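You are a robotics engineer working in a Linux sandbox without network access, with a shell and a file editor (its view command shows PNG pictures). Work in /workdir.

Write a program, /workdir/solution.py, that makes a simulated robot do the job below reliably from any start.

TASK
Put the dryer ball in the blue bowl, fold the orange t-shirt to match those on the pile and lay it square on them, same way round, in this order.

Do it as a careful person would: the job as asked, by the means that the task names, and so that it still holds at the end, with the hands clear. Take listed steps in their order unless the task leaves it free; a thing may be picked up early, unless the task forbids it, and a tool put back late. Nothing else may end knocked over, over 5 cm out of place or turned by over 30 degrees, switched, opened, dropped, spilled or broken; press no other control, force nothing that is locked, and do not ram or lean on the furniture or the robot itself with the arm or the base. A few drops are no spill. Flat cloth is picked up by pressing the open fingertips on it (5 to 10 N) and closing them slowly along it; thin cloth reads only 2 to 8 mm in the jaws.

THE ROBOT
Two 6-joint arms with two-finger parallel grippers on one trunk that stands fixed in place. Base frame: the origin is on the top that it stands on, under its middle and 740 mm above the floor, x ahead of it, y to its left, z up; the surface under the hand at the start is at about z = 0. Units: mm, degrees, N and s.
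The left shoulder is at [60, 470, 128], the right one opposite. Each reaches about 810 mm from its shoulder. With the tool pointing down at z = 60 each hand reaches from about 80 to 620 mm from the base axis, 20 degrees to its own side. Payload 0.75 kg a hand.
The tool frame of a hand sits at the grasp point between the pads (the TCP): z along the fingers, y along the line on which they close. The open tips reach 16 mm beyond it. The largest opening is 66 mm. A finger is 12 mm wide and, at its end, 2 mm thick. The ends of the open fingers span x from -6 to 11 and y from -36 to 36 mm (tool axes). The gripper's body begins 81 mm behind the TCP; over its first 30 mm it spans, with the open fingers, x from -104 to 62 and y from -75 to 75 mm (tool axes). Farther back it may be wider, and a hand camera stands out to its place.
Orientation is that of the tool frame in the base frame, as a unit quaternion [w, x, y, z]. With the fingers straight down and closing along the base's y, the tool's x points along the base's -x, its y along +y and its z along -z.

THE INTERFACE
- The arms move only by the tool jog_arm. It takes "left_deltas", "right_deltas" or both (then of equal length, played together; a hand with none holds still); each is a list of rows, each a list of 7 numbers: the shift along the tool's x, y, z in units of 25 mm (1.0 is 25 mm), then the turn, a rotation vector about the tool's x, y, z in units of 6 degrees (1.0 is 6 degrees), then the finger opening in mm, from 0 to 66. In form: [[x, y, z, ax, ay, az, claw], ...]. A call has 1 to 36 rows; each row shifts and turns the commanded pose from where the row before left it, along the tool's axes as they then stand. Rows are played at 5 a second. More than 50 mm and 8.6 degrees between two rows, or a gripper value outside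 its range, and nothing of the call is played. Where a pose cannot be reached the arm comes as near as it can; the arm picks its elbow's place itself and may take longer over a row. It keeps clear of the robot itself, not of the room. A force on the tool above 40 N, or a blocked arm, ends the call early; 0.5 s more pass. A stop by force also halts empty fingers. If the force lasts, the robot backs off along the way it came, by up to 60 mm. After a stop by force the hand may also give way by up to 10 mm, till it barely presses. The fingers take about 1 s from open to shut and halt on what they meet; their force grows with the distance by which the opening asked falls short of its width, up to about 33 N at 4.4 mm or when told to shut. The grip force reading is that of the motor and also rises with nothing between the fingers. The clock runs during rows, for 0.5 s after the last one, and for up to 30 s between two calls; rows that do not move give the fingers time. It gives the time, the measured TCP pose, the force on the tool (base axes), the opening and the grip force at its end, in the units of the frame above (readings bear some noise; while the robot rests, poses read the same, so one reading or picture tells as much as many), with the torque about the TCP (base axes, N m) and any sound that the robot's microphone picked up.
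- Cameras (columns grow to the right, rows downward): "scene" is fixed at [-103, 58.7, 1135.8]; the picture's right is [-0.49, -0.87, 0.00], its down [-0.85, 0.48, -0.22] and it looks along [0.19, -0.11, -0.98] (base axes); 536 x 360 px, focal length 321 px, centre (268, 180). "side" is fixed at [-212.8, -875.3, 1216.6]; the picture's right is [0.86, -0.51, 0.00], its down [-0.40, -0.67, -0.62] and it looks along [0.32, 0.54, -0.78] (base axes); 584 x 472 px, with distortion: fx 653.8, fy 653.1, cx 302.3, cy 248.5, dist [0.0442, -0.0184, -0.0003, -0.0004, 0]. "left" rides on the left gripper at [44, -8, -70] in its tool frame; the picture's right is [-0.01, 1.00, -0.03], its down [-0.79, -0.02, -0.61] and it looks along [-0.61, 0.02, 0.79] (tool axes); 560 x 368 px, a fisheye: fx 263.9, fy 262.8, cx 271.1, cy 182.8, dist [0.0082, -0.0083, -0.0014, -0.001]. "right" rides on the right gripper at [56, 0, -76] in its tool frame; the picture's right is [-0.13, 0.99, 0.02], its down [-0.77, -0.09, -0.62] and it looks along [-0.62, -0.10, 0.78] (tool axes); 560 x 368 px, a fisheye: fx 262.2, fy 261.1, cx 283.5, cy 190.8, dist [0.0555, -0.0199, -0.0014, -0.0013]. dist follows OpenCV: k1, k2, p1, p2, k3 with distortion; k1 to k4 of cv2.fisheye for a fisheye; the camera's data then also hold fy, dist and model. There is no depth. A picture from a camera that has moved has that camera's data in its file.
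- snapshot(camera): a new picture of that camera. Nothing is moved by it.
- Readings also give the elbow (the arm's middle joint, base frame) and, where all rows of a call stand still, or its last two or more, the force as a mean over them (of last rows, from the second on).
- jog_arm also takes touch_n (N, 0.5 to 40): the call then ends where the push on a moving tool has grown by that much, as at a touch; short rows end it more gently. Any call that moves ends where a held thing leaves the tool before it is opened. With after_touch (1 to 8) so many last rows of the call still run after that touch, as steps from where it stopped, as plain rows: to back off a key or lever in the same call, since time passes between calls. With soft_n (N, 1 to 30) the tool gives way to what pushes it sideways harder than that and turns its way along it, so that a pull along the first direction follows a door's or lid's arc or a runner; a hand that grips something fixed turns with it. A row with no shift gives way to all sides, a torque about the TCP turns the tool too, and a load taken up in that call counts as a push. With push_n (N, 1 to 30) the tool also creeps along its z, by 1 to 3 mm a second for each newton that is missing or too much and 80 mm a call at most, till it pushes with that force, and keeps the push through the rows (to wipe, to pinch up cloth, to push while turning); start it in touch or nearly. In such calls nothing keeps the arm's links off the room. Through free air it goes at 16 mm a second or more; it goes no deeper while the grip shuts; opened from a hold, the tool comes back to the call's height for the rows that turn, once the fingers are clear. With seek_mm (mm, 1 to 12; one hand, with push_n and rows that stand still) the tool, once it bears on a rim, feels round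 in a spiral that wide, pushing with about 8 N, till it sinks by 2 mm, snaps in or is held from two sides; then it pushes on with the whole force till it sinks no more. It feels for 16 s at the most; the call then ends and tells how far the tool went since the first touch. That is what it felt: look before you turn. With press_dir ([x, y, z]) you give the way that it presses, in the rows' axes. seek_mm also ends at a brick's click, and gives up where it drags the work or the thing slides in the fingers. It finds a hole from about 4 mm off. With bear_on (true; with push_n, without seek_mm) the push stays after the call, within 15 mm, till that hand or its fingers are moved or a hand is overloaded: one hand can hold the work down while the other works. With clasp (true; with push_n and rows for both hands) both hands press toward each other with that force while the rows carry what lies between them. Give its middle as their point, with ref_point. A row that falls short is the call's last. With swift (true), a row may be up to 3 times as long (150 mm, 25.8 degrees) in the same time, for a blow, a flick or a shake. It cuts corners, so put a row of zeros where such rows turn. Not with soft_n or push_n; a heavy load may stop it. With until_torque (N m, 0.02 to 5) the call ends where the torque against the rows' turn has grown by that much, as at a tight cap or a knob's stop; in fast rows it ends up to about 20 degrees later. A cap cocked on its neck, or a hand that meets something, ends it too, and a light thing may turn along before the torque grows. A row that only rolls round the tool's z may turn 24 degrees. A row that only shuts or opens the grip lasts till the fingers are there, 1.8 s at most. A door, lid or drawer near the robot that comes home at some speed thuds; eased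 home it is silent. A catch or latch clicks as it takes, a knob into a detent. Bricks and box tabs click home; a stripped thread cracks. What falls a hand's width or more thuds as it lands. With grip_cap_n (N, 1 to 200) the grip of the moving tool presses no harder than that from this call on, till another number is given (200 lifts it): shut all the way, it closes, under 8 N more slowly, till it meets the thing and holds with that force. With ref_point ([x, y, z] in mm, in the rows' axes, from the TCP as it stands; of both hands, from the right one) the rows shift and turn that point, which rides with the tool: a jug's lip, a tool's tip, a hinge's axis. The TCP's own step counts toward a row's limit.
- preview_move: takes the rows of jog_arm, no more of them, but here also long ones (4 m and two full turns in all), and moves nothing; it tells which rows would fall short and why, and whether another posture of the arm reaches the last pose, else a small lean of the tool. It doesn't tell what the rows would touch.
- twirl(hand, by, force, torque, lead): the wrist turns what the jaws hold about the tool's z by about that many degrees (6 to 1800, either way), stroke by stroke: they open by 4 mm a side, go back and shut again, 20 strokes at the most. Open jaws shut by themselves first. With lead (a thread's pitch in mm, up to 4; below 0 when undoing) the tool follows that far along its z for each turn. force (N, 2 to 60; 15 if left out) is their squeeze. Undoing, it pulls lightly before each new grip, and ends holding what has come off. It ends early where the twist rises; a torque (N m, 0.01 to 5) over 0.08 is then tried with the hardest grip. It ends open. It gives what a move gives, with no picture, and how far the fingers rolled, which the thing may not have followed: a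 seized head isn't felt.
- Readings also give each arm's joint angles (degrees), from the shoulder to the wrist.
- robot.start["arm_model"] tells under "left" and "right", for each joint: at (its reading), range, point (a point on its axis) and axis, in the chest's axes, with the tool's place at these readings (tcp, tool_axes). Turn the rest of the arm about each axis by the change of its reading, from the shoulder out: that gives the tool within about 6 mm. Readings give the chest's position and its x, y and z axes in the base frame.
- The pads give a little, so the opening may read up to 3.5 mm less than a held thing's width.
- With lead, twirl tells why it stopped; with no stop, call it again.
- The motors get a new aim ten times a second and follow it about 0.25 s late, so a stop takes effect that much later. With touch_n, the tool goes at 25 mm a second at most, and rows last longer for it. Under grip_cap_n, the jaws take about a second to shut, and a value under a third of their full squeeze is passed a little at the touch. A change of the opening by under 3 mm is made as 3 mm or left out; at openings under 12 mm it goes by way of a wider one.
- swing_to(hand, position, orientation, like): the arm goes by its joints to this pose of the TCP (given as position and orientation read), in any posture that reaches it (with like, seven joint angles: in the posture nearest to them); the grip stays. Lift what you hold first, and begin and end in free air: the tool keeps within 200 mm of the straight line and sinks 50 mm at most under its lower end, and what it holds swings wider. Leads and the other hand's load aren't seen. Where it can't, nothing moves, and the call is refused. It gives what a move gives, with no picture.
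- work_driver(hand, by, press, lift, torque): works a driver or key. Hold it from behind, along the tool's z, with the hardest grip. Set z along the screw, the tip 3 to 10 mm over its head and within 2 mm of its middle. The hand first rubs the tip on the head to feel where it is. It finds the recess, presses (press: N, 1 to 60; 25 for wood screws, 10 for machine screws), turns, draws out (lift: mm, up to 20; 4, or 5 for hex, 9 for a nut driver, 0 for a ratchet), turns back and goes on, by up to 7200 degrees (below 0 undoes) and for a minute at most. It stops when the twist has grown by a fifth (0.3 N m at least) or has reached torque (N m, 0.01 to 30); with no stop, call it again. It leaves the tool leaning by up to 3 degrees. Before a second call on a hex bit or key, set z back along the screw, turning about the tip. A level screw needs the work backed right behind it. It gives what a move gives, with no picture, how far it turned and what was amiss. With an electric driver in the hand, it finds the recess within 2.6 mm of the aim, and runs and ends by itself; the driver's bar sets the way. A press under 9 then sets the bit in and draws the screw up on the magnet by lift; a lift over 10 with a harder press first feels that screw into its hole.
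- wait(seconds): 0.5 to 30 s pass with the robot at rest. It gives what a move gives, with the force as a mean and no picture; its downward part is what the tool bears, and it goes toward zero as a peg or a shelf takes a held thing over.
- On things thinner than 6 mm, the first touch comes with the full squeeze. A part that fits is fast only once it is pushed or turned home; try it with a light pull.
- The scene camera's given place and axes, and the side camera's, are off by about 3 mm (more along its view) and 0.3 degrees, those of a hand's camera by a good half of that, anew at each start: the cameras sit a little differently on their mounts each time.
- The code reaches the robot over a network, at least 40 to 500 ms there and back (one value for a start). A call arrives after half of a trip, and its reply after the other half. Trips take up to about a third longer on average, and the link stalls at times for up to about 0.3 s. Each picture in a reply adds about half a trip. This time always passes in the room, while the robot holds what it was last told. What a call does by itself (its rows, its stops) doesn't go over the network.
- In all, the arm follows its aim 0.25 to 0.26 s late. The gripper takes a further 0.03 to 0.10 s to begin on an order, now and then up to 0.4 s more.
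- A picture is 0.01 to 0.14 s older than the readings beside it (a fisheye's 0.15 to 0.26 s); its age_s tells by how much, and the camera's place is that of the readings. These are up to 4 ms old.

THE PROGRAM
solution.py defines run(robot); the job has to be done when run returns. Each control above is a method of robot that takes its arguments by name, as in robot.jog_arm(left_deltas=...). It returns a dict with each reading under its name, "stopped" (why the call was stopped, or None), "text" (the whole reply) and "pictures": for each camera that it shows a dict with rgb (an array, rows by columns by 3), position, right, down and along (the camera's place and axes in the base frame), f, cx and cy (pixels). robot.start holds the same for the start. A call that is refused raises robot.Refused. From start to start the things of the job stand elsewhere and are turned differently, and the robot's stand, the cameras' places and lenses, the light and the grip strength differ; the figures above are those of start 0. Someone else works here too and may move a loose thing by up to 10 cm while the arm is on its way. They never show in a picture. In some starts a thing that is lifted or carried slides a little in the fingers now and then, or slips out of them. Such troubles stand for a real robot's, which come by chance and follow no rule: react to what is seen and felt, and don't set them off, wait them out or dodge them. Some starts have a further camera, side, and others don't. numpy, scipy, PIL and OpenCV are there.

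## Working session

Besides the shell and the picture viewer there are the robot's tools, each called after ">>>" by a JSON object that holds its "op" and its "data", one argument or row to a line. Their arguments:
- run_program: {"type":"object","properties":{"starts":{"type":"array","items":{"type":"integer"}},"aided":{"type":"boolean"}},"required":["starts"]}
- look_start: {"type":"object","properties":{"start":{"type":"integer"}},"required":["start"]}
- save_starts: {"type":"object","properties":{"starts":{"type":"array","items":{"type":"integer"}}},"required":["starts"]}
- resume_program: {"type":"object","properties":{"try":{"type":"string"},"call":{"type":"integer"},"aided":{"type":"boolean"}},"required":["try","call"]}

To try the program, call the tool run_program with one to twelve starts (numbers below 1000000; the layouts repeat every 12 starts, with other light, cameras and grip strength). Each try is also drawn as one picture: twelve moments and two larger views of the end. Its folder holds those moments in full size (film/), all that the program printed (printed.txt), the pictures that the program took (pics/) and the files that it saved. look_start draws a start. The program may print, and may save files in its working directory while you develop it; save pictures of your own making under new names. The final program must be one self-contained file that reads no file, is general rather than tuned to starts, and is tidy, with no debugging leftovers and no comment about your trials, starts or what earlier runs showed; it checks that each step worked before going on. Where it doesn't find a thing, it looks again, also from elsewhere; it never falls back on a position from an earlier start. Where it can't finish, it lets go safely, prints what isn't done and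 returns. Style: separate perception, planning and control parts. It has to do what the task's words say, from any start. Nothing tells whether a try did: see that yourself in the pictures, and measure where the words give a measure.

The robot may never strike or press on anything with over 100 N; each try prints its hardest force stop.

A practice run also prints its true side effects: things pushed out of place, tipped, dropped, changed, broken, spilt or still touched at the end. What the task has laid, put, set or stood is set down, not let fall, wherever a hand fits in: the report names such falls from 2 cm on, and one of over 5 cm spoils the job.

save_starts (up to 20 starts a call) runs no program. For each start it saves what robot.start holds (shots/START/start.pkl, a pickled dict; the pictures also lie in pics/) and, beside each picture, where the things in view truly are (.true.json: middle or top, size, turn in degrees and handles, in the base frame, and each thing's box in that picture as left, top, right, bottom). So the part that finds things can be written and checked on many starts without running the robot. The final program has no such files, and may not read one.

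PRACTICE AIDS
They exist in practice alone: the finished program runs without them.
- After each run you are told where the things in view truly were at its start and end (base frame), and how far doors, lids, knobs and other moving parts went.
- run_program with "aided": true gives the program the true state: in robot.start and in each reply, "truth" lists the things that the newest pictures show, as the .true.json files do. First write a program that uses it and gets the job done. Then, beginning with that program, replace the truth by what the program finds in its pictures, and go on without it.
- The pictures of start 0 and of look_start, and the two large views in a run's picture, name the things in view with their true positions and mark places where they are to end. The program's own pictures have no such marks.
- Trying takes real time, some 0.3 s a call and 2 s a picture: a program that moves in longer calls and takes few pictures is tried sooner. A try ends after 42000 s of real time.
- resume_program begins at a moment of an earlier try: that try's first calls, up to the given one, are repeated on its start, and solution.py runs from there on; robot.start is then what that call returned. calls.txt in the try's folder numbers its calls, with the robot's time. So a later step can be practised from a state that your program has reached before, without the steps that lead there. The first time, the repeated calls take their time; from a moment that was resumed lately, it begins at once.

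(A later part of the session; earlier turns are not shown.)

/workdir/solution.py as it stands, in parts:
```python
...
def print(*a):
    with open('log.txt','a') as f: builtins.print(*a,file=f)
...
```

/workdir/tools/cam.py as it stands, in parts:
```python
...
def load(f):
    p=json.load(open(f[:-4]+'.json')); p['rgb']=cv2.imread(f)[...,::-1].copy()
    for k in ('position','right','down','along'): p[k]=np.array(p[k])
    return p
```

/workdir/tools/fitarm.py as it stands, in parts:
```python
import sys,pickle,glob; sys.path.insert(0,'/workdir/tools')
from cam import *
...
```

```bash
cd /workdir
cat > src/1_geometry.py <<'EOF'
"""Put the dryer ball in the bowl, then spread, fold and stack the orange t-shirt.

Lengths are in mm and angles in degrees. Places are given in the world frame: the base frame
as the scene camera sees it, with the table top at z = 0.
"""
from collections import namedtuple

import cv2
import numpy as np
from scipy import ndimage
from scipy.spatial import cKDTree
from scipy.spatial.transform import Rotation

# ======================================================================================
# Geometry
# ======================================================================================

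HANDS = ("left", "right")
SIDE = {"left": 1, "right": -1}
SHOULDER = {"left": np.array([60.0, 470.0, 128.0]), "right": np.array([60.0, -470.0, 128.0])}
UPPER_ARM, FOREARM, WRIST_TO_TIP = 305.9, 300.0, 215.7
TCP_TO_TIP = np.array([0.0, 0.0, 16.0])
UP = np.array([0.0, 0.0, 1.0])
TRUNK_RADIUS = 55.0


def unit(vector):
    return np.asarray(vector, float) / max(np.linalg.norm(vector), 1e-9)


def heading(angle):
    return np.array([np.cos(np.radians(angle)), np.sin(np.radians(angle))])


def bearing(vector):
    return float(np.degrees(np.arctan2(vector[1], vector[0])))


def wrapped(angle, period=360.0):
    return (angle + period / 2) % period - period / 2


def at_height(point, z):
    return np.array([point[0], point[1], z], float)


def tool(yaw, lean=0.0, toward=0.0):
    """Fingers down and turned by yaw; their tips then swung by lean toward a bearing."""
    x, y = heading(toward)
    return (Rotation.from_rotvec([lean * y, -lean * x, 0.0], degrees=True)
            * Rotation.from_euler("yz", [180.0, yaw], degrees=True))


class Frame:
    """A place and a direction on the table, with coordinates along it and to its left."""

    def __init__(self, origin, angle):
        self.origin = np.array(origin[:2], float)
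        self.angle = float(wrapped(angle))
        self.along, self.across = heading(angle), heading(angle + 90)

    def point(self, along, across, z=0.0):
        return at_height(self.origin + along * self.along + across * self.across, z)

    def to_world(self, points):
        return self.origin + np.asarray(points, float) @ np.array([self.along, self.across])

    def to_local(self, points):
        return self.turned_in(np.asarray(points, float)[..., :2] - self.origin)

    def turned_in(self, vectors):
        return vectors @ np.array([self.along, self.across]).T


class Posture:
    """The elbow-up posture of an arm for a pose of its fingertips."""

    def __init__(self, hand, tip, turn):
        _, closing, fingers = turn.as_matrix().T
        shoulder = SHOULDER[hand]
        wrist = np.asarray(tip, float) - WRIST_TO_TIP * fingers
        span = wrist - shoulder
        self.stretch = float(np.linalg.norm(span))
        length = min(self.stretch, UPPER_ARM + FOREARM - 0.1)
        rise = np.arctan2(span[2], np.hypot(span[0], span[1]))
        upper = rise + np.arccos((UPPER_ARM**2 + length**2 - FOREARM**2) / (2 * UPPER_ARM * length))
        outward = unit(at_height(span, 0))
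        hinge = np.cross(UP, outward)
        elbow = shoulder + UPPER_ARM * (np.cos(upper) * outward + np.sin(upper) * UP)
        forearm = unit(wrist - elbow)
        wrist_hinge = unit(np.cross(forearm, fingers))
        self.upper_arm_rise = np.degrees(upper)
        self.wrist_bend = np.degrees(np.arccos(np.clip(forearm @ fingers, -1, 1)))
        self.roll = np.degrees(np.arctan2(np.cross(wrist_hinge, closing) @ fingers,
                                          wrist_hinge @ closing))
        self.axes = np.array([UP, hinge, hinge, forearm, wrist_hinge, fingers])
        self.pivots = np.array([shoulder, shoulder, elbow, wrist, wrist, wrist])

    def feasible(self):
        return (self.stretch < 592 and self.upper_arm_rise > 10 and 8 < self.wrist_bend < 123
                and abs(self.roll) < 172)

    def twists(self):
        """The hand's twist (turn, shift) for an offset of each joint and of the arm's foot."""
        return np.block([[self.axes.T, np.zeros((3, 3))],
                         [np.cross(self.pivots, self.axes).T, np.eye(3)]])


class Picture:
    """An image together with the model of the camera that took it."""

    def __init__(self, data):
        self.rgb = np.asarray(data["rgb"], np.float32)
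        self.position = np.array(data["position"], float)
        self.axes = np.array([data["right"], data["down"], data["along"]], float)
        self.focal = np.array([data["f"], data.get("fy", data["f"])], float)
        self.centre = np.array([data["cx"], data["cy"]], float) - 0.5
        self.fisheye = data.get("model") == "fisheye"
        self.dist = np.array(data.get("dist", np.zeros(5)), float)

    def project(self, points):
        """Pixels of the points; far outside the image for those that the lens does not show."""
        x, y, z = np.moveaxis((np.asarray(points, float) - self.position) @ self.axes.T, -1, 0)
        k = self.dist
        radius = np.maximum(np.hypot(x, y), 1e-9)
        angle = np.arctan2(radius, z)
        if self.fisheye:
            scale = angle * np.polyval([*k[3::-1], 1.0], angle**2) / radius
            a, b = x * scale, y * scale
        else:
            x, y = x / np.maximum(z, 1.0), y / np.maximum(z, 1.0)
            r2 = x * x + y * y
            scale = 1 + r2 * (k[0] + r2 * (k[1] + r2 * k[4]))
            a = x * scale + 2 * k[2] * x * y + k[3] * (r2 + 2 * x * x)
            b = y * scale + 2 * k[3] * x * y + k[2] * (r2 + 2 * y * y)
        pixels = np.stack([a, b], -1) * self.focal + self.centre
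        return np.where((angle < 0.98)[..., None], pixels, -1e4)

    def shows(self, pixels, margin=2):
        size = np.array(self.rgb.shape[1::-1])
        return np.all((pixels >= margin) & (pixels <= size - 1 - margin), axis=-1)

    def rays(self, pixels):
        points = ((np.asarray(pixels, float) - self.centre) / self.focal).reshape(-1, 1, 2)
        undistort = cv2.fisheye.undistortPoints if self.fisheye else cv2.undistortPoints
        flat = undistort(points, np.eye(3), self.dist).reshape(-1, 2)
        rays = np.column_stack([flat, np.ones(len(flat))]) @ self.axes
        return rays / np.linalg.norm(rays, axis=1, keepdims=True)

    def on_level(self, pixels, z):
        rays = self.rays(pixels)
        return self.position + rays * ((z - self.position[2]) / np.minimum(rays[:, 2:], -1e-3))


EOF
cat > src/2_perception.py <<'EOF'
# ======================================================================================
# Perception
# ======================================================================================

CELL = 2.0
GRID_ORIGIN = np.array([-240.0, -620.0])
GRID = GRID_ORIGIN + CELL * np.moveaxis(np.indices((430, 620)), 0, -1)
CLOTH_LEVEL = 4.0

Outline = namedtuple("Outline", "points normals")
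Body = namedtuple("Body", "frame width match")


def sampled(image, pixels):
    pixels = pixels.astype(np.float32)
    return cv2.remap(image, pixels[..., 0], pixels[..., 1], cv2.INTER_LINEAR)


def from_above(picture, z):
    """The picture redrawn on the grid for things at height z, and the cells that it shows."""
    pixels = picture.project(np.dstack([GRID, np.full(GRID.shape[:2], z)]))
    return sampled(picture.rgb, pixels), picture.shows(pixels)


def table_colour(picture):
    """The colour of the bare table: the median of the pale, grey spots between the arms."""
    x, y = np.meshgrid(np.arange(-150, 440, 10.0), np.arange(-520, 520, 10.0))
    pixels = picture.project(np.dstack([x, y, 0 * x]))
    colours = sampled(picture.rgb, pixels)[picture.shows(pixels)]
    colours = colours[np.ptp(colours, axis=1) < 0.25 * colours.max(axis=1)]
    if len(colours) < 10:
        return np.full(3, 190.0, np.float32)
    light = colours.sum(axis=1)
    return np.median(colours[light > 0.7 * np.percentile(light, 97)], axis=0)


def orange(balanced):
    """Where colours, given relative to the table's, are at least half way to the shirt's."""
    red, green, blue = np.moveaxis(balanced, -1, 0)
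    warmth = (red - blue) / (red + 0.05)
    core = (warmth > 0.33) & (red > 1.1 * green) & (red > 0.6)
    level = np.median(warmth[core]) if core.sum() > 50 else 0.6
    return (warmth > 0.5 * level) & (red > green) & (red > 0.25)


def largest(mask):
    labels, count = ndimage.label(mask)
    return labels == 1 + np.argmax(np.bincount(labels.ravel())[1:]) if count else mask


def border(mask, smoothing=1.5):
    """The outer border of a mask's largest part as (row, column), with its outward normals."""
    contours, _ = cv2.findContours(mask.astype(np.uint8), cv2.RETR_EXTERNAL, cv2.CHAIN_APPROX_NONE)
    cells = max(contours, key=cv2.contourArea)[:, 0, ::-1].astype(float)
    tangents = ndimage.gaussian_filter1d(cells, 2.5 * smoothing, axis=0, order=1, mode="wrap")
    normals = tangents[:, ::-1] * [1, -1]
    normals /= np.maximum(np.linalg.norm(normals, axis=1, keepdims=True), 1e-9)
    cells = ndimage.gaussian_filter1d(cells, smoothing, axis=0, mode="wrap")
    return Outline(cells + 0.5 * normals, normals)


def outline_of(mask):
    cells, normals = border(mask)
    return Outline(GRID_ORIGIN + CELL * cells, normals)


class Shirt:
    """The orange shirt as it is seen from above."""

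    def __init__(self, picture, z=CLOTH_LEVEL):
        colours, seen = from_above(picture, z)
        balanced = colours / table_colour(picture)
        near = (np.abs(GRID[..., 1]) < 560) & (GRID[..., 0] > -150)
        cloth = largest(ndimage.binary_opening(orange(balanced * near[..., None]) & seen))
        self.mask = ndimage.binary_fill_holes(cloth)
        self.outline = outline_of(self.mask)


def shirt_edge_rays(picture):
    """Rays of a hand camera to where the shirt borders on the bare table."""
    balanced = cv2.GaussianBlur(picture.rgb, (0, 0), 1.0) / table_colour(picture)
    cloth = ndimage.binary_opening(orange(balanced), iterations=2)
    table = (balanced.min(axis=2) > 0.55) & (np.ptp(balanced, axis=2) < 0.2) & ~cloth
    edge = cloth & ~ndimage.binary_erosion(cloth, border_value=1)
    edge &= ndimage.binary_dilation(ndimage.binary_erosion(table, iterations=2), iterations=5)
    pixels = np.argwhere(edge)[::3, ::-1]
    return picture.rays(pixels) if len(pixels) else np.zeros((0, 3))


def fit_body(outline, widths=(265, 345), length=200):
    """The hem and the two sides next to it: a frame at the hem's middle, toward the neck."""
    steps = np.linalg.norm(outline.points - np.roll(outline.points, 1, axis=0), axis=1)
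    best = None
    for angle in np.arange(0.0, 360.0, 1.0):
        frame = Frame((0, 0), angle)
        along, across = frame.to_local(outline.points).T
        facing = frame.turned_in(outline.normals)
        hem = (facing[:, 0] < -0.85) & (along < along.min() + 40)
        if hem.sum() < 20:
            continue
        start = np.median(along[hem])
        beside = along < start + length
        sides = [beside & (sign * facing[:, 1] > 0.85) for sign in (1, -1)]
        if min(side.sum() for side in sides) < 15:
            continue
        left, right = (np.median(across[side]) for side in sides)
        if not widths[0] < left - right < widths[1]:
            continue
        stray = beside & ((across > left + 20) | (across < right - 20))
        misses = np.select([hem, *sides], [along - start, across - left, across - right], 1e3)
        matched = steps @ np.where(stray, -1.0, 1 / (1 + (misses / 10) ** 2))
        match = matched / (left - right + 2 * length)
        if best is None or match > best.match:
            best = Body(Frame(frame.point(start, (left + right) / 2), angle), left - right, match)
    return best


def farthest(outline, direction, among=None):
    """The outline's farthest point in a direction."""
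    points = outline.points if among is None else outline.points[among]
    return points[np.argmax(points @ direction)]


class Calibration:
    """Running estimate of how an arm's true place differs from its readings."""

    def __init__(self, hand):
        self.hand = hand
        self.offsets = np.zeros(9)
        spread = np.r_[np.radians([0.6, 0.5, 0.7, 2.0, 2.0, 2.0]), 7.0, 7.0, 7.0]
        self.information = np.diag(spread**-2.0)

    def corrected(self, tip, turn, sign=1):
        """The true pose for a pose as read; with sign -1, the reading for a true pose."""
        spin, shift = np.split(sign * Posture(self.hand, tip, turn).twists() @ self.offsets, 2)
        return tip + shift + np.cross(spin, tip), Rotation.from_rotvec(spin) * turn

    def observe_height(self, tip, turn, z, spread=1.5):
        """Take in that the fingertips, read at this pose, are truly at height z."""
        slope = np.r_[np.cross(tip, UP), UP] @ Posture(self.hand, tip, turn).twists()
        self.information += np.outer(slope, slope) / spread**2
        miss = z - tip[2] - slope @ self.offsets
        self.offsets += np.linalg.solve(self.information, slope * miss / spread**2)

    def observe_outline(self, tip, turn, eye, rays, outline, z=CLOTH_LEVEL, spread=2.5):
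        """Take in that rays of the hand camera, as read, truly end on a known outline."""
        twists = Posture(self.hand, tip, turn).twists()
        tree = cKDTree(outline.points)
        rays = rays[rays[:, 2] < -0.45]
        if len(rays) < 20:
            return None
        offsets = self.offsets
        for tolerance in (25, 18, 12, 8, 6, 5, 5):
            spin, shift = np.split(twists @ offsets, 2)
            origin, turned = eye + shift + np.cross(spin, eye), Rotation.from_rotvec(spin).apply(rays)
            ranges = (z - origin[2]) / turned[:, 2]
            points = origin + turned * ranges[:, None]
            gaps, nearest = tree.query(points[:, :2])
            normals = outline.normals[nearest]
            misses = np.sum((points[:, :2] - outline.points[nearest]) * normals, axis=1)
            slant = -np.sum(normals * turned[:, :2], axis=1) / turned[:, 2]
            pull = np.column_stack([normals, slant])
            slopes = np.hstack([np.cross(points, pull), pull]) @ twists
            # Points within a few cm of each other share their error, so they count as one.
            crowd = cKDTree(points).query_ball_point(points, 25.0, return_length=True)
            weights = 1 / (crowd * spread**2 * (1 + 4 * slant**2) * (1 + (gaps / tolerance) ** 2) ** 2)
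            gained = slopes.T @ (weights[:, None] * slopes)
            offsets = offsets - np.linalg.solve(
                self.information + gained,
                slopes.T @ (weights * misses) + self.information @ (offsets - self.offsets))
        self.offsets, self.information = offsets, self.information + gained
        return float(np.median(gaps))


EOF
cat > src/3_planning.py <<'EOF'
# ======================================================================================
# Planning
# ======================================================================================

Waypoint = namedtuple("Waypoint", "tip turn opening speed", defaults=(None, None, None, 220.0))


def reach_bearing(hand, point):
    return bearing(np.asarray(point)[:2] - SHOULDER[hand][:2])


def yaw_closing_along(hand, point, direction):
    """Of the two yaws that close the fingers along a bearing, the one with less wrist roll."""
    ahead = reach_bearing(hand, point)
    return ahead + wrapped(direction - 90 - ahead, 180)


EOF
cat > src/4_control.py <<'EOF'
# ======================================================================================
# Control
# ======================================================================================

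ROWS_PER_SECOND, ROWS_PER_CALL = 5, 36
SHIFT_UNIT, TURN_UNIT = 25.0, 6.0
LONGEST_SHIFT, LONGEST_TURN = 46.0, 8.3


class Setback(Exception):
    """A step did not go as planned."""


class Arm:
    """What is known of one arm: its last command, its readings and its calibration."""

    def __init__(self, hand, reply):
        self.hand = hand
        self.calibration = Calibration(hand)
        self.read(reply)
        self.adopt_reading()
        self.opening = min(self.width, 66.0)

    def read(self, reply):
        w, x, y, z = reply[self.hand + "_orientation"]
        turn = Rotation.from_quat([x, y, z, w])
        self.reading = np.array(reply[self.hand + "_position"]) + turn.apply(TCP_TO_TIP), turn
        self.force = np.array(reply[self.hand + "_ft_force"], float)
        self.width = float(reply[self.hand + "_grip_width"])

    def adopt_reading(self):
        self.command = self.reading

    @property
    def tip(self):
        return self.calibration.corrected(*self.reading)[0]

    @property
    def goal(self):
        return Waypoint(*self.calibration.corrected(*self.command), self.opening)

    @property
    def stiffness(self):
        """Newtons for each mm by which the fingertips are commanded into the table."""
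        reach = np.linalg.norm(self.tip[:2] - SHOULDER[self.hand][:2])
        return float(np.clip(1.2 * (510 / reach) ** 2.5, 0.5, 4.0))

    def command_for(self, tip, turn):
        """The command for a pose, with the tool leaning no more than the arm's reach needs."""
        x, y = heading(reach_bearing(self.hand, tip))
        for lean in range(0, 100, 2):
            leaning = Rotation.from_rotvec([lean * y, -lean * x, 0.0], degrees=True) * turn
            command = self.calibration.corrected(np.asarray(tip, float), leaning, -1)
            if Posture(self.hand, *command).feasible():
                return command
        raise Setback(f"the {self.hand} hand cannot reach {np.round(tip)}")

    def rows_needed(self, command, speed):
        shift = np.linalg.norm(command[0] - self.command[0])
        turn = np.degrees((self.command[1].inv() * command[1]).magnitude())
        stride = min(speed / ROWS_PER_SECOND, LONGEST_SHIFT)
        return int(np.ceil(max(shift / stride, turn / LONGEST_TURN, 1)))

    def rows_to(self, command, opening, count):
        """Rows that lead evenly to a new command, which then counts as given."""
        (tip, turn), first_opening = self.command, self.opening
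        stride = (command[0] - tip) / count
        spin = (turn.inv() * command[1]).as_rotvec(degrees=True) / count
        step = Rotation.from_rotvec(spin, degrees=True)
        rows = []
        for width in np.linspace(first_opening, opening, count + 1)[1:]:
            shift = turn.inv().apply(stride) + TCP_TO_TIP - step.apply(TCP_TO_TIP)
            rows.append(np.r_[shift / SHIFT_UNIT, spin / TURN_UNIT, width].tolist())
            turn = turn * step
        self.command, self.opening = command, opening
        return rows


class Rig:
    """The robot's two arms and its cameras."""

    def __init__(self, robot):
        self.robot = robot
        self.arms = {hand: Arm(hand, robot.start) for hand in HANDS}

    def picture(self, camera):
        return Picture(self.robot.snapshot(camera=camera)["pictures"][camera])

    def move(self, paths, **options):
        """Lead the hands through their waypoints, in step with each other."""
        rows = {hand: [] for hand in paths}
        legs = {hand: self._legs(hand, path) for hand, path in paths.items()}
        for index in range(max(map(len, legs.values()))):
            leg = {hand: own[min(index, len(own) - 1)] for hand, own in legs.items()}
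            count = max(self.arms[hand].rows_needed(command, speed)
                        for hand, (command, _, speed) in leg.items())
            for hand, (command, opening, _) in leg.items():
                rows[hand] += self.arms[hand].rows_to(command, opening, count)
        return self._play(rows, options)

    def _legs(self, hand, path):
        arm = self.arms[hand]
        last, legs = arm.goal, []
        for waypoint in path:
            last = Waypoint(*(old if new is None else new for old, new in zip(last, waypoint)))
            legs.append((arm.command_for(last.tip, last.turn), last.opening, last.speed))
        return legs

    def _play(self, rows, options):
        for first in range(0, max(map(len, rows.values())), ROWS_PER_CALL):
            part = {hand + "_deltas": own[first:first + ROWS_PER_CALL] for hand, own in rows.items()}
            reply = self.robot.jog_arm(**part, **options)
            for arm in self.arms.values():
                arm.read(reply)
            if reply["stopped"] or "out of reach" in reply["text"]:
                for hand in rows:
                    self.arms[hand].adopt_reading()
                return False
        return True

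    def press(self, spots, force=9.0):
        """Lower the open fingertips on to cloth until each hand bears on it with the force."""
        self.move({hand: [Waypoint(at_height(spot, 12), speed=120),
                          Waypoint(at_height(spot, 1 - force / self.arms[hand].stiffness), speed=50)]
                   for hand, spot in spots.items()})
        for _ in range(4):
            lacking = {hand: force - self.arms[hand].force[2] for hand in spots}
            paths = {hand: [Waypoint(self.arms[hand].goal.tip - UP * lack / self.arms[hand].stiffness
                                     - UP * (2.0 if lack > 4 else 0.0))]
                     for hand, lack in lacking.items() if not -5 < lack < 2.5}
            if not paths:
                break
            self.move(paths)
        for hand in spots:
            self.arms[hand].calibration.observe_height(*self.arms[hand].reading, 1.5)


EOF
cat > src/x_debug.py <<'EOF'
# ---------------- development only
import os,time,pickle,builtins,traceback
np.set_printoptions(suppress=True,precision=1,linewidth=200)
def log(*a):
    with open('log.txt','a') as f: builtins.print(*a,file=f)
START=int(os.getcwd().split('start')[-1].split('_')[0]) if 'start' in os.getcwd() else 0
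class Spy:
    def __init__(s,robot):
        s.r=robot; s.start=robot.start; s.Refused=robot.Refused; s.n=0; s.t0=time.time(); s.rig=None; s.truth=[]
    def __getattr__(s,name):
        def call(**k):
            r=getattr(s.r,name)(**k); s.n+=1
            if name=='snapshot':
                s.truth=r.get('truth',[])
                for t in s.truth:
                    if t['name'].startswith('orange') and k['camera']=='scene': log('   truth',s.n,np.int_(t['own_corners']).tolist(),'neck',t['neck'],'open',t['lies_open'],'top',t['top_z'],'box',np.int_(t['corners'])[:,:2].tolist())
            elif 'time_s' in r and s.rig:
                who='/'.join([f.name for f in traceback.extract_stack()[:-1] if f.name not in('move','_play')][-2:])
                out=[]
                for h,a in s.rig.arms.items():
                    if h+'_deltas' in k or name!='jog_arm':
                        a.read(r); lean=np.degrees(np.arccos(-a.reading[1].as_matrix()[2,2]))
                        out.append(f"{h[0]}{np.int_(a.tip.round())} e{np.int_((a.reading[0]-a.command[0]).round())} F{np.int_(a.force.round())} w{a.width} L{lean:.0f}")
                log(' '.join(f"[{s.n} {r['time_s']:.0f}s/{time.time()-s.t0:.0f}] {who} {' | '.join(out)}".split()))
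                extra=[l for l in r['text'].split('\n') if not l.startswith(('time_s','left_','right_','chest','left joints','right joints','stops so'))]
                if extra: log('   !!',extra)
            if s.rig:
                os.makedirs('st',exist_ok=True)
                pickle.dump({h:(a.command,a.opening,a.calibration.offsets,a.calibration.information,a.reading) for h,a in s.rig.arms.items()},open(f'st/{s.n}.pkl','wb'))
            return r
        return call
def resume(robot,tr,n):
    spy=Spy(robot); spy.n=n
    if 'left_position' not in spy.start: spy.start=spy.wait(seconds=0.5)
    rig=Rig(spy); spy.rig=rig
    for h,v in pickle.load(open(f'/workdir/runs/{tr}/st/{n}.pkl','rb')).items():
        a=rig.arms[h]; a.command,a.opening,a.calibration.offsets,a.calibration.information=v[:4]
    return rig
EOF
cat > src/x_exp.py <<'EOF'
W=Waypoint
PARK={'left':W((300,400,200),tool(-45)),'right':W((300,-440,200),tool(45))}
def look(rig,hands=HANDS,up=70):
    paths={}
    for h in hands:
        g=rig.arms[h].goal; back=-g.turn.apply(UP)
        paths[h]=[W(g.tip+back*30+UP*6,speed=100),W(g.tip+back*30+UP*up),PARK[h]]
    if paths: rig.move(paths)
    sh=Shirt(rig.picture('scene')); rig.picture('side'); return sh
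def take(rig,sh,grips,hover=35,cal=2.5,force=9):
    """grips: hand -> (spot, turn, opening, slide during closing)"""
    rig.move({h:[W(at_height(g[0],100),g[1],g[2]),W(at_height(g[0],hover),speed=170)] for h,g in grips.items()})
    spots={}
    for h,g in grips.items():
        a=rig.arms[h]
        if cal:
            p=rig.picture(h); t0=a.tip
            res=a.calibration.observe_outline(*a.reading,p.position,shirt_edge_rays(p),sh.outline,spread=cal)
            log('   cal',h,res and round(res,1),'moved',a.tip-t0,np.degrees(a.calibration.offsets[:6]),a.calibration.offsets[6:])
        spots[h]=np.asarray(g[0])[:2]-np.clip((a.reading[0]-a.command[0])[:2],-6,6)
    rig.press(spots,force)
    rig.move({h:[W(rig.arms[h].goal.tip+at_height(g[3] if len(g)>3 else (0,0),0)*u,None,g[2]*(1-u)) for u in (.25,.5,.75,1,1,1)] for h,g in grips.items()})
def release(rig,hands=HANDS,w=30): rig.move({h:[W(opening=w)] for h in hands})
def carry(rig,F,path,span,yaws,lean=0,order=HANDS):
    rig.move({h:[W(F.point(a,sg*span/2,z),tool(yaws[h],lean,reach_bearing(h,F.point(a,sg*span/2))),None,210) for a,z in path] for h,sg in zip(order,(1,-1))})
def s1(rig,up):
    L=np.array([225,-12.]); R=np.array([368,-183.])
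    take(rig,None,{'left':(L,tool(-110),50),'right':(R,tool(0),50)},60,0)
    rig.move({'left':[W((260,30,150))],'right':[W((340,-210,150))]})
    F=Frame((0,-20),0); yaws={'left':-90,'right':-30}
    if up: carry(rig,F,[(330,340),(440,320),(380,180),(150,70),(140,15)],430,yaws,20)
    else: carry(rig,F,[(250,340),(130,330),(170,180),(370,70),(380,15)],430,yaws,20)
    release(rig,w=40); return look(rig)
def take_hem(rig,sh):
    b=fit_body(sh.outline); F=b.frame; log('body',F.origin,F.angle,b.width,b.match)
    gs=[]
    for sg in (1,-1):
        c=farthest(sh.outline,-F.along+sg*F.across,F.to_local(sh.outline.points)[:,0]<80)
        gs.append(c+F.along*11-sg*F.across*17)
    gs.sort(key=lambda p:-p[1]); yaws={h:yaw_closing_along(h,g,F.angle) for h,g in zip(HANDS,gs)}
    take(rig,sh,{h:(g,tool(yaws[h]),34) for h,g in zip(HANDS,gs)})
    return F,yaws
def s2x(rig,sh,hem=70,cy=-10):
    take_hem(rig,sh)
    carry(rig,Frame((0,cy),0),[(230,250),(400,470),(500,450),(500,250),(440,90),(hem+25,35),(hem+20,10)],275,{'left':-90,'right':90},10)
    release(rig); return look(rig)
def s2y(rig,sh,cx=262,hem=-180):
    take_hem(rig,sh)
    carry(rig,Frame((0,-10),0),[(370,200),(cx,460)],275,{'left':-90,'right':90},10)
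    carry(rig,Frame((cx,60),-30),[(0,460)],275,{'left':-115,'right':70},10)
    carry(rig,Frame((cx,130),-60),[(0,460)],275,{'left':-140,'right':45},10)
    F=Frame((cx,0),-90)
    carry(rig,F,[(-215,450),(-215,380),(-170,260),(-20,130),(-hem-25,35),(-hem-20,12)],275,{'left':-170,'right':10},0)
    release(rig); return look(rig)
def arc(F,sg,a0,b0,a1,b1,height,yaw,tilt,start=None,zend=14):
    out=[]
    for t in (30,60,90,120,150,180):
        u=(1-np.cos(np.radians(t)))/2; k=np.clip((t-30)/130,0,1)
        r=tool(yaw,tilt*k,F.angle+90*sg) if start is None else start
        out.append(W(F.point(a0+(a1-a0)*u,sg*(b0+(b1-b0)*u),height*np.sin(np.radians(t))+zend*u+4*(1-u)),r,None,130))
    return out
def reachable(rig,h,spot,close):
    yaw=yaw_closing_along(h,spot,close); to=reach_bearing(h,spot)
    for lean in range(0,80,2):
        y=yaw if lean<3 else to
        if Posture(h,*rig.arms[h].calibration.corrected(at_height(spot,35),tool(y,lean,to),-1)).stretch<586: break
    return y,tool(y,lean,to),lean
def edge_job(rig,sh,F,h,sg,a=30,depth=20,out=10,tilt=45,half=90,zend=14):
    loc=F.to_local(sh.outline.points); m=(abs(loc[:,0]-a)<10)&(sg*loc[:,1]>0); e=(sg*loc[m,1]).max()
    spot=F.point(a,sg*(e+(out-depth)/2)); yaw,turn,lean=reachable(rig,h,spot,F.angle+90)
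    b0=e-depth; r=b0-half; log('edge',h,sg,e,lean)
    if lean>2:
        spot=F.point(a,sg*(e-12)); return (spot,turn,30),arc(F,sg,a,b0+8,a,half-r-8,r*0.9,yaw,tilt,zend=zend)
    return (spot,turn,depth+out,-sg*F.across*(depth+out)/2),arc(F,sg,a,b0,a,half-r+4,r*0.85,yaw,tilt,zend=zend)
def sleeve_job(rig,sh,F,h,sg,tilt=45,half=90,aim=0):
    loc=F.to_local(sh.outline.points); c=F.to_local(farthest(sh.outline,sg*F.across+aim*F.along,loc[:,0]>200))
    a,e=c[0]-(4 if aim==0 else -12),sg*c[1]
    spot=F.point(a,sg*(e-14)); yaw,turn,lean=reachable(rig,h,spot,F.angle+90); log('sleeve',h,sg,a,e,lean)
    b0=e-30; r=b0-half
    if lean>2:
        spot=F.point(a,sg*(e-22)); yaw,turn,lean=reachable(rig,h,spot,F.angle+90)
        return (spot,turn,36),arc(F,sg,a,b0+8,a,half-r,r*0.8,yaw,tilt,start=turn,zend=18)
    return (spot,turn,36,-sg*F.across*16),arc(F,sg,a,b0,a,half-r+8,r*0.8,yaw,tilt,zend=18)
def do(rig,sh,jobs,see=True):
    take(rig,sh,{h:j[0] for h,j in jobs.items()})
    rig.move({h:j[1] for h,j in jobs.items()}); rig.picture('side')
    release(rig,list(jobs),24)
    return look(rig,list(jobs))
def body(sh):
    b=fit_body(sh.outline); log('body',b.frame.origin,b.frame.angle,b.width,b.match); return b.frame
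EOF
cat > exp.py <<'EOF'
def run(robot):
    spy=Spy(robot); rig=Rig(spy); spy.rig=rig; v=START//12
    if v<4:
        sh=s2y(rig,s1(rig,True)); F=body(sh)
        k=[dict(),dict(tilt=60,depth=26,out=4),dict(tilt=20),dict(depth=16,out=12,half=82)][v]
        for sg in (1,-1):
            sh=do(rig,sh,{'right':edge_job(rig,sh,F,'right',sg,**k),'left':sleeve_job(rig,sh,F,'left',sg,tilt=k.get('tilt',45))})
        return
    sh=s2x(rig,s1(rig,False),hem=85,cy=0); F=body(sh)
    if v<8:
        aim=[0,0,-0.9,-0.9][v-4]; k=[dict(),dict(a=60,depth=16,half=82),dict(half=82),dict(a=60,depth=26,out=4)][v-4]
        for h in HANDS: sh=do(rig,sh,{h:sleeve_job(rig,sh,F,h,SIDE[h],tilt=30,aim=aim)})
        for h in HANDS: sh=do(rig,sh,{h:edge_job(rig,sh,F,h,SIDE[h],tilt=30,**k)})
    elif v<10:
        for h,o in (HANDS,HANDS[::-1]):
            sh=do(rig,sh,{h:edge_job(rig,sh,F,h,SIDE[h],tilt=30,a=[40,70][v-8],half=[90,84][v-8]),o:sleeve_job(rig,sh,F,o,SIDE[h])})
    else:
        for h,o in (HANDS,HANDS[::-1]):
            sh=do(rig,sh,{o:edge_job(rig,sh,F,o,SIDE[h],tilt=50,a=[50,75][v-10],half=[90,84][v-10]),h:sleeve_job(rig,sh,F,h,SIDE[h],tilt=30)})
EOF
cat > mk <<'EOF'
#!/bin/sh
cd /workdir; cat src/[1-4]_*.py src/x_debug.py src/x_exp.py exp.py > solution.py; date
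EOF
./mk
cat > tools/fake.py <<'EOF'
"""kinematic stand-in for the robot: replays saved scene pictures, to catch plain bugs"""
import sys; sys.path.insert(0,'/workdir'); sys.path.insert(0,'/workdir/tools')
from cam import *
from scipy.spatial.transform import Rotation as R
class Fake:
    class Refused(Exception): pass
    def __init__(s,st,scenes):
        s.start=start(st); s.s=dict(s.start); s.scenes=list(scenes)
    def jog_arm(s,**k):
        n=0
        for h in ('left','right'):
            if h+'_deltas' not in k: continue
            q=s.s[h+'_orientation']; r=R.from_quat([*q[1:],q[0]]); p=np.array(s.s[h+'_position']); n=len(k[h+'_deltas']); assert 1<=n<=36
            for row in k[h+'_deltas']:
                row=np.array(row); assert np.linalg.norm(row[:3])<=2 and np.linalg.norm(row[3:6])*6<=8.6 and 0<=row[6]<=66,row
                p=p+r.apply(row[:3]*25); r=r*R.from_rotvec(row[3:6]*6,degrees=True)
            q=r.as_quat(); s.s[h+'_orientation']=[q[3],*q[:3]]; s.s[h+'_position']=p; s.s[h+'_grip_width']=max(3,row[6])
            s.s[h+'_ft_force']=[0,0,9 if (p+r.apply([0,0,16]))[2]<8 else 0]
        s.s['time_s']+=n/5+0.7
        return dict(s.s,text='',stopped=None)
    def wait(s,seconds): return dict(s.s,text='',stopped=None)
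    def snapshot(s,camera):
        p=s.start['pictures'][camera]
        if camera=='scene' and s.scenes: p=load(s.scenes.pop(0) if len(s.scenes)>1 else s.scenes[0])
        if camera in('left','right'): p=dict(p,rgb=p['rgb']*0)
        return {'pictures':{camera:p}}
EOF
mkdir -p /tmp/t; cd /tmp/t; python3 - <<'EOF'
import sys; sys.path.insert(0,'/workdir/tools')
from fake import *
import solution as S, glob,os,time
for f in sorted(glob.glob('/workdir/runs/005_start*/pics/01[234]_scene.png')+glob.glob('/workdir/runs/005_start[123][246]/pics/03[456]_scene.png')+['/workdir/runs/004_start0/pics/010_scene.png']):
    t=time.time(); sh=S.Shirt(S.Picture(load(f))); b=S.fit_body(sh.outline); print(f[14:-4],b and (b.frame.origin,b.frame.angle,round(b.width),round(b.match,2)),round(time.time()-t,2))
for v in (4,6,8,10):
    S.START=12*v
    S.run(Fake(0,['/workdir/runs/005_start36/pics/014_scene.png','/workdir/runs/005_start36/pics/036_scene.png']))
    if v!=8: os.remove('log.txt')
    else: os.system("grep -e body -e edge -e sleeve -e 'run/do' log.txt; tail -1 log.txt")
S.START=0
try: S.run(Fake(0,['/workdir/runs/004_start0/pics/010_scene.png','/workdir/runs/005_start36/pics/036_scene.png']))
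except Exception as e: print(repr(e))
os.system("grep carry log.txt; rm log.txt")
EOF
```

```text
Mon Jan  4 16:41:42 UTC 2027
004_start0/pics/010_scene (array([453.6, -76.7]), -176.0, 306, np.float64(0.79)) 0.1
005_start0/pics/013_scene (array([133.2, -18.4]), -2.0, 314, np.float64(0.85)) 0.07
005_start12/pics/013_scene (array([138.9, -10.6]), -1.0, 311, np.float64(0.81)) 0.07
005_start12/pics/034_scene (array([93.5, -8.8]), 2.0, 321, np.float64(0.9)) 0.07
005_start24/pics/013_scene (array([148.2, -50.4]), -4.0, 312, np.float64(0.79)) 0.06
005_start24/pics/035_scene (array([101.3, -22.6]), 1.0, 317, np.float64(0.89)) 0.06
005_start36/pics/014_scene (array([133.7, -20. ]), -3.0, 315, np.float64(0.87)) 0.06
005_start36/pics/036_scene (array([101.2, -22.6]), 1.0, 315, np.float64(0.91)) 0.06
005_start48/pics/013_scene (array([133.7, -33.1]), -2.0, 311, np.float64(0.78)) 0.06
005_start60/pics/014_scene (array([138.7, -14.8]), 0.0, 312, np.float64(0.79)) 0.06
005_start72/pics/012_scene (array([139.8, -44.7]), -2.0, 315, np.float64(0.89)) 0.06
005_start84/pics/013_scene (array([128.6, -24.2]), -2.0, 315, np.float64(0.84)) 0.06Traceback (most recent call last):
  File "<stdin>", line 8, in <module>
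  File "/workdir/solution.py", line 626, in run
    sh=do(rig,sh,{h:edge_job(rig,sh,F,h,SIDE[h],tilt=30,a=[40,70][v-8],half=[90,84][v-8]),o:sleeve_job(rig,sh,F,o,SIDE[h])})
  File "/workdir/solution.py", line 605, in do
    take(rig,sh,{h:j[0] for h,j in jobs.items()})
    ~~~~^^^^^^^^^^^^^^^^^^^^^^^^^^^^^^^^^^^^^^^^^
  File "/workdir/solution.py", line 532, in take
    rig.move({h:[W(at_height(g[0],100),g[1],g[2]),W(at_height(g[0],hover),speed=170)] for h,g in grips.items()})
    ~~~~~~~~^^^^^^^^^^^^^^^^^^^^^^^^^^^^^^^^^^^^^^^^^^^^^^^^^^^^^^^^^^^^^^^^^^^^^^^^^^^^^^^^^^^^^^^^^^^^^^^^^^^^
  File "/workdir/solution.py", line 437, in move
    legs = {hand: self._legs(hand, path) for hand, path in paths.items()}
                  ~~~~~~~~~~^^^^^^^^^^^^
  File "/workdir/solution.py", line 451, in _legs
    legs.append((arm.command_for(last.tip, last.turn), last.opening, last.speed))
                 ~~~~~~~~~~~~~~~^^^^^^^^^^^^^^^^^^^^^
  File "/workdir/solution.py", line 401, in command_for
    raise Setback(f"the {self.hand} hand cannot reach {np.round(tip)}")
solution.Setback: the left hand cannot reach [ 418. -247.  100.]
```

```bash
cd /workdir && ls -la . src tools && wc -l src/*.py exp.py
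```

```text
.:
total 80
drwxr-xr-x  9 agent agent  4096 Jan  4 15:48 .
drwxr-xr-x 22 root  root   4096 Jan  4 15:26 ..
-rw-r--r--  1 agent agent  1135 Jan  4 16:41 exp.py
-rwxr-xr-x  1 agent agent    97 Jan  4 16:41 mk
drwxr-xr-x  2 agent agent  4096 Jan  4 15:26 pics
drwxr-xr-x 20 agent agent  4096 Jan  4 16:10 runs
drwxr-xr-x 82 agent agent  4096 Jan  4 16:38 shots
-rw-r--r--  1 agent agent 30104 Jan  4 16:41 solution.py
drwxr-xr-x  2 agent agent  4096 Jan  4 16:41 src
drwxr-xr-x  3 agent agent  4096 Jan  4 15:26 start0
drwxr-xr-x  2 agent agent  4096 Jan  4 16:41 tools
drwxr-xr-x  2 agent agent  4096 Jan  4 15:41 v

src:
total 60
drwxr-xr-x 2 agent agent 4096 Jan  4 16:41 .
drwxr-xr-x 9 agent agent 4096 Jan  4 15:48 ..
-rw-r--r-- 1 agent agent 6378 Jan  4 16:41 1_geometry.py
-rw-r--r-- 1 agent agent 8246 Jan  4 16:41 2_perception.py
-rw-r--r-- 1 agent agent  625 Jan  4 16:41 3_planning.py
-rw-r--r-- 1 agent agent 5993 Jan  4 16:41 4_control.py
-rw-r--r-- 1 agent agent 6968 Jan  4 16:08 x_base.py
-rw-r--r-- 1 agent agent 2388 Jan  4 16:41 x_debug.py
-rw-r--r-- 1 agent agent 5339 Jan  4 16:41 x_exp.py

tools:
total 28
drwxr-xr-x 2 agent agent 4096 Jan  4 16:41 .
drwxr-xr-x 9 agent agent 4096 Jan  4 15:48 ..
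-rw-r--r-- 1 agent agent 1582 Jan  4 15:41 cam.py
-rw-r--r-- 1 agent agent 1494 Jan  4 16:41 fake.py
-rw-r--r-- 1 agent agent 1877 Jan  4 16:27 fitarm.py
-rw-r--r-- 1 agent agent 1510 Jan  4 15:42 m.py
-rw-r--r-- 1 agent agent 1340 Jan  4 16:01 mm.py
  154 src/1_geometry.py
  174 src/2_perception.py
   17 src/3_planning.py
  137 src/4_control.py
  118 src/x_base.py
   38 src/x_debug.py
   90 src/x_exp.py
   19 exp.py
  747 total
```

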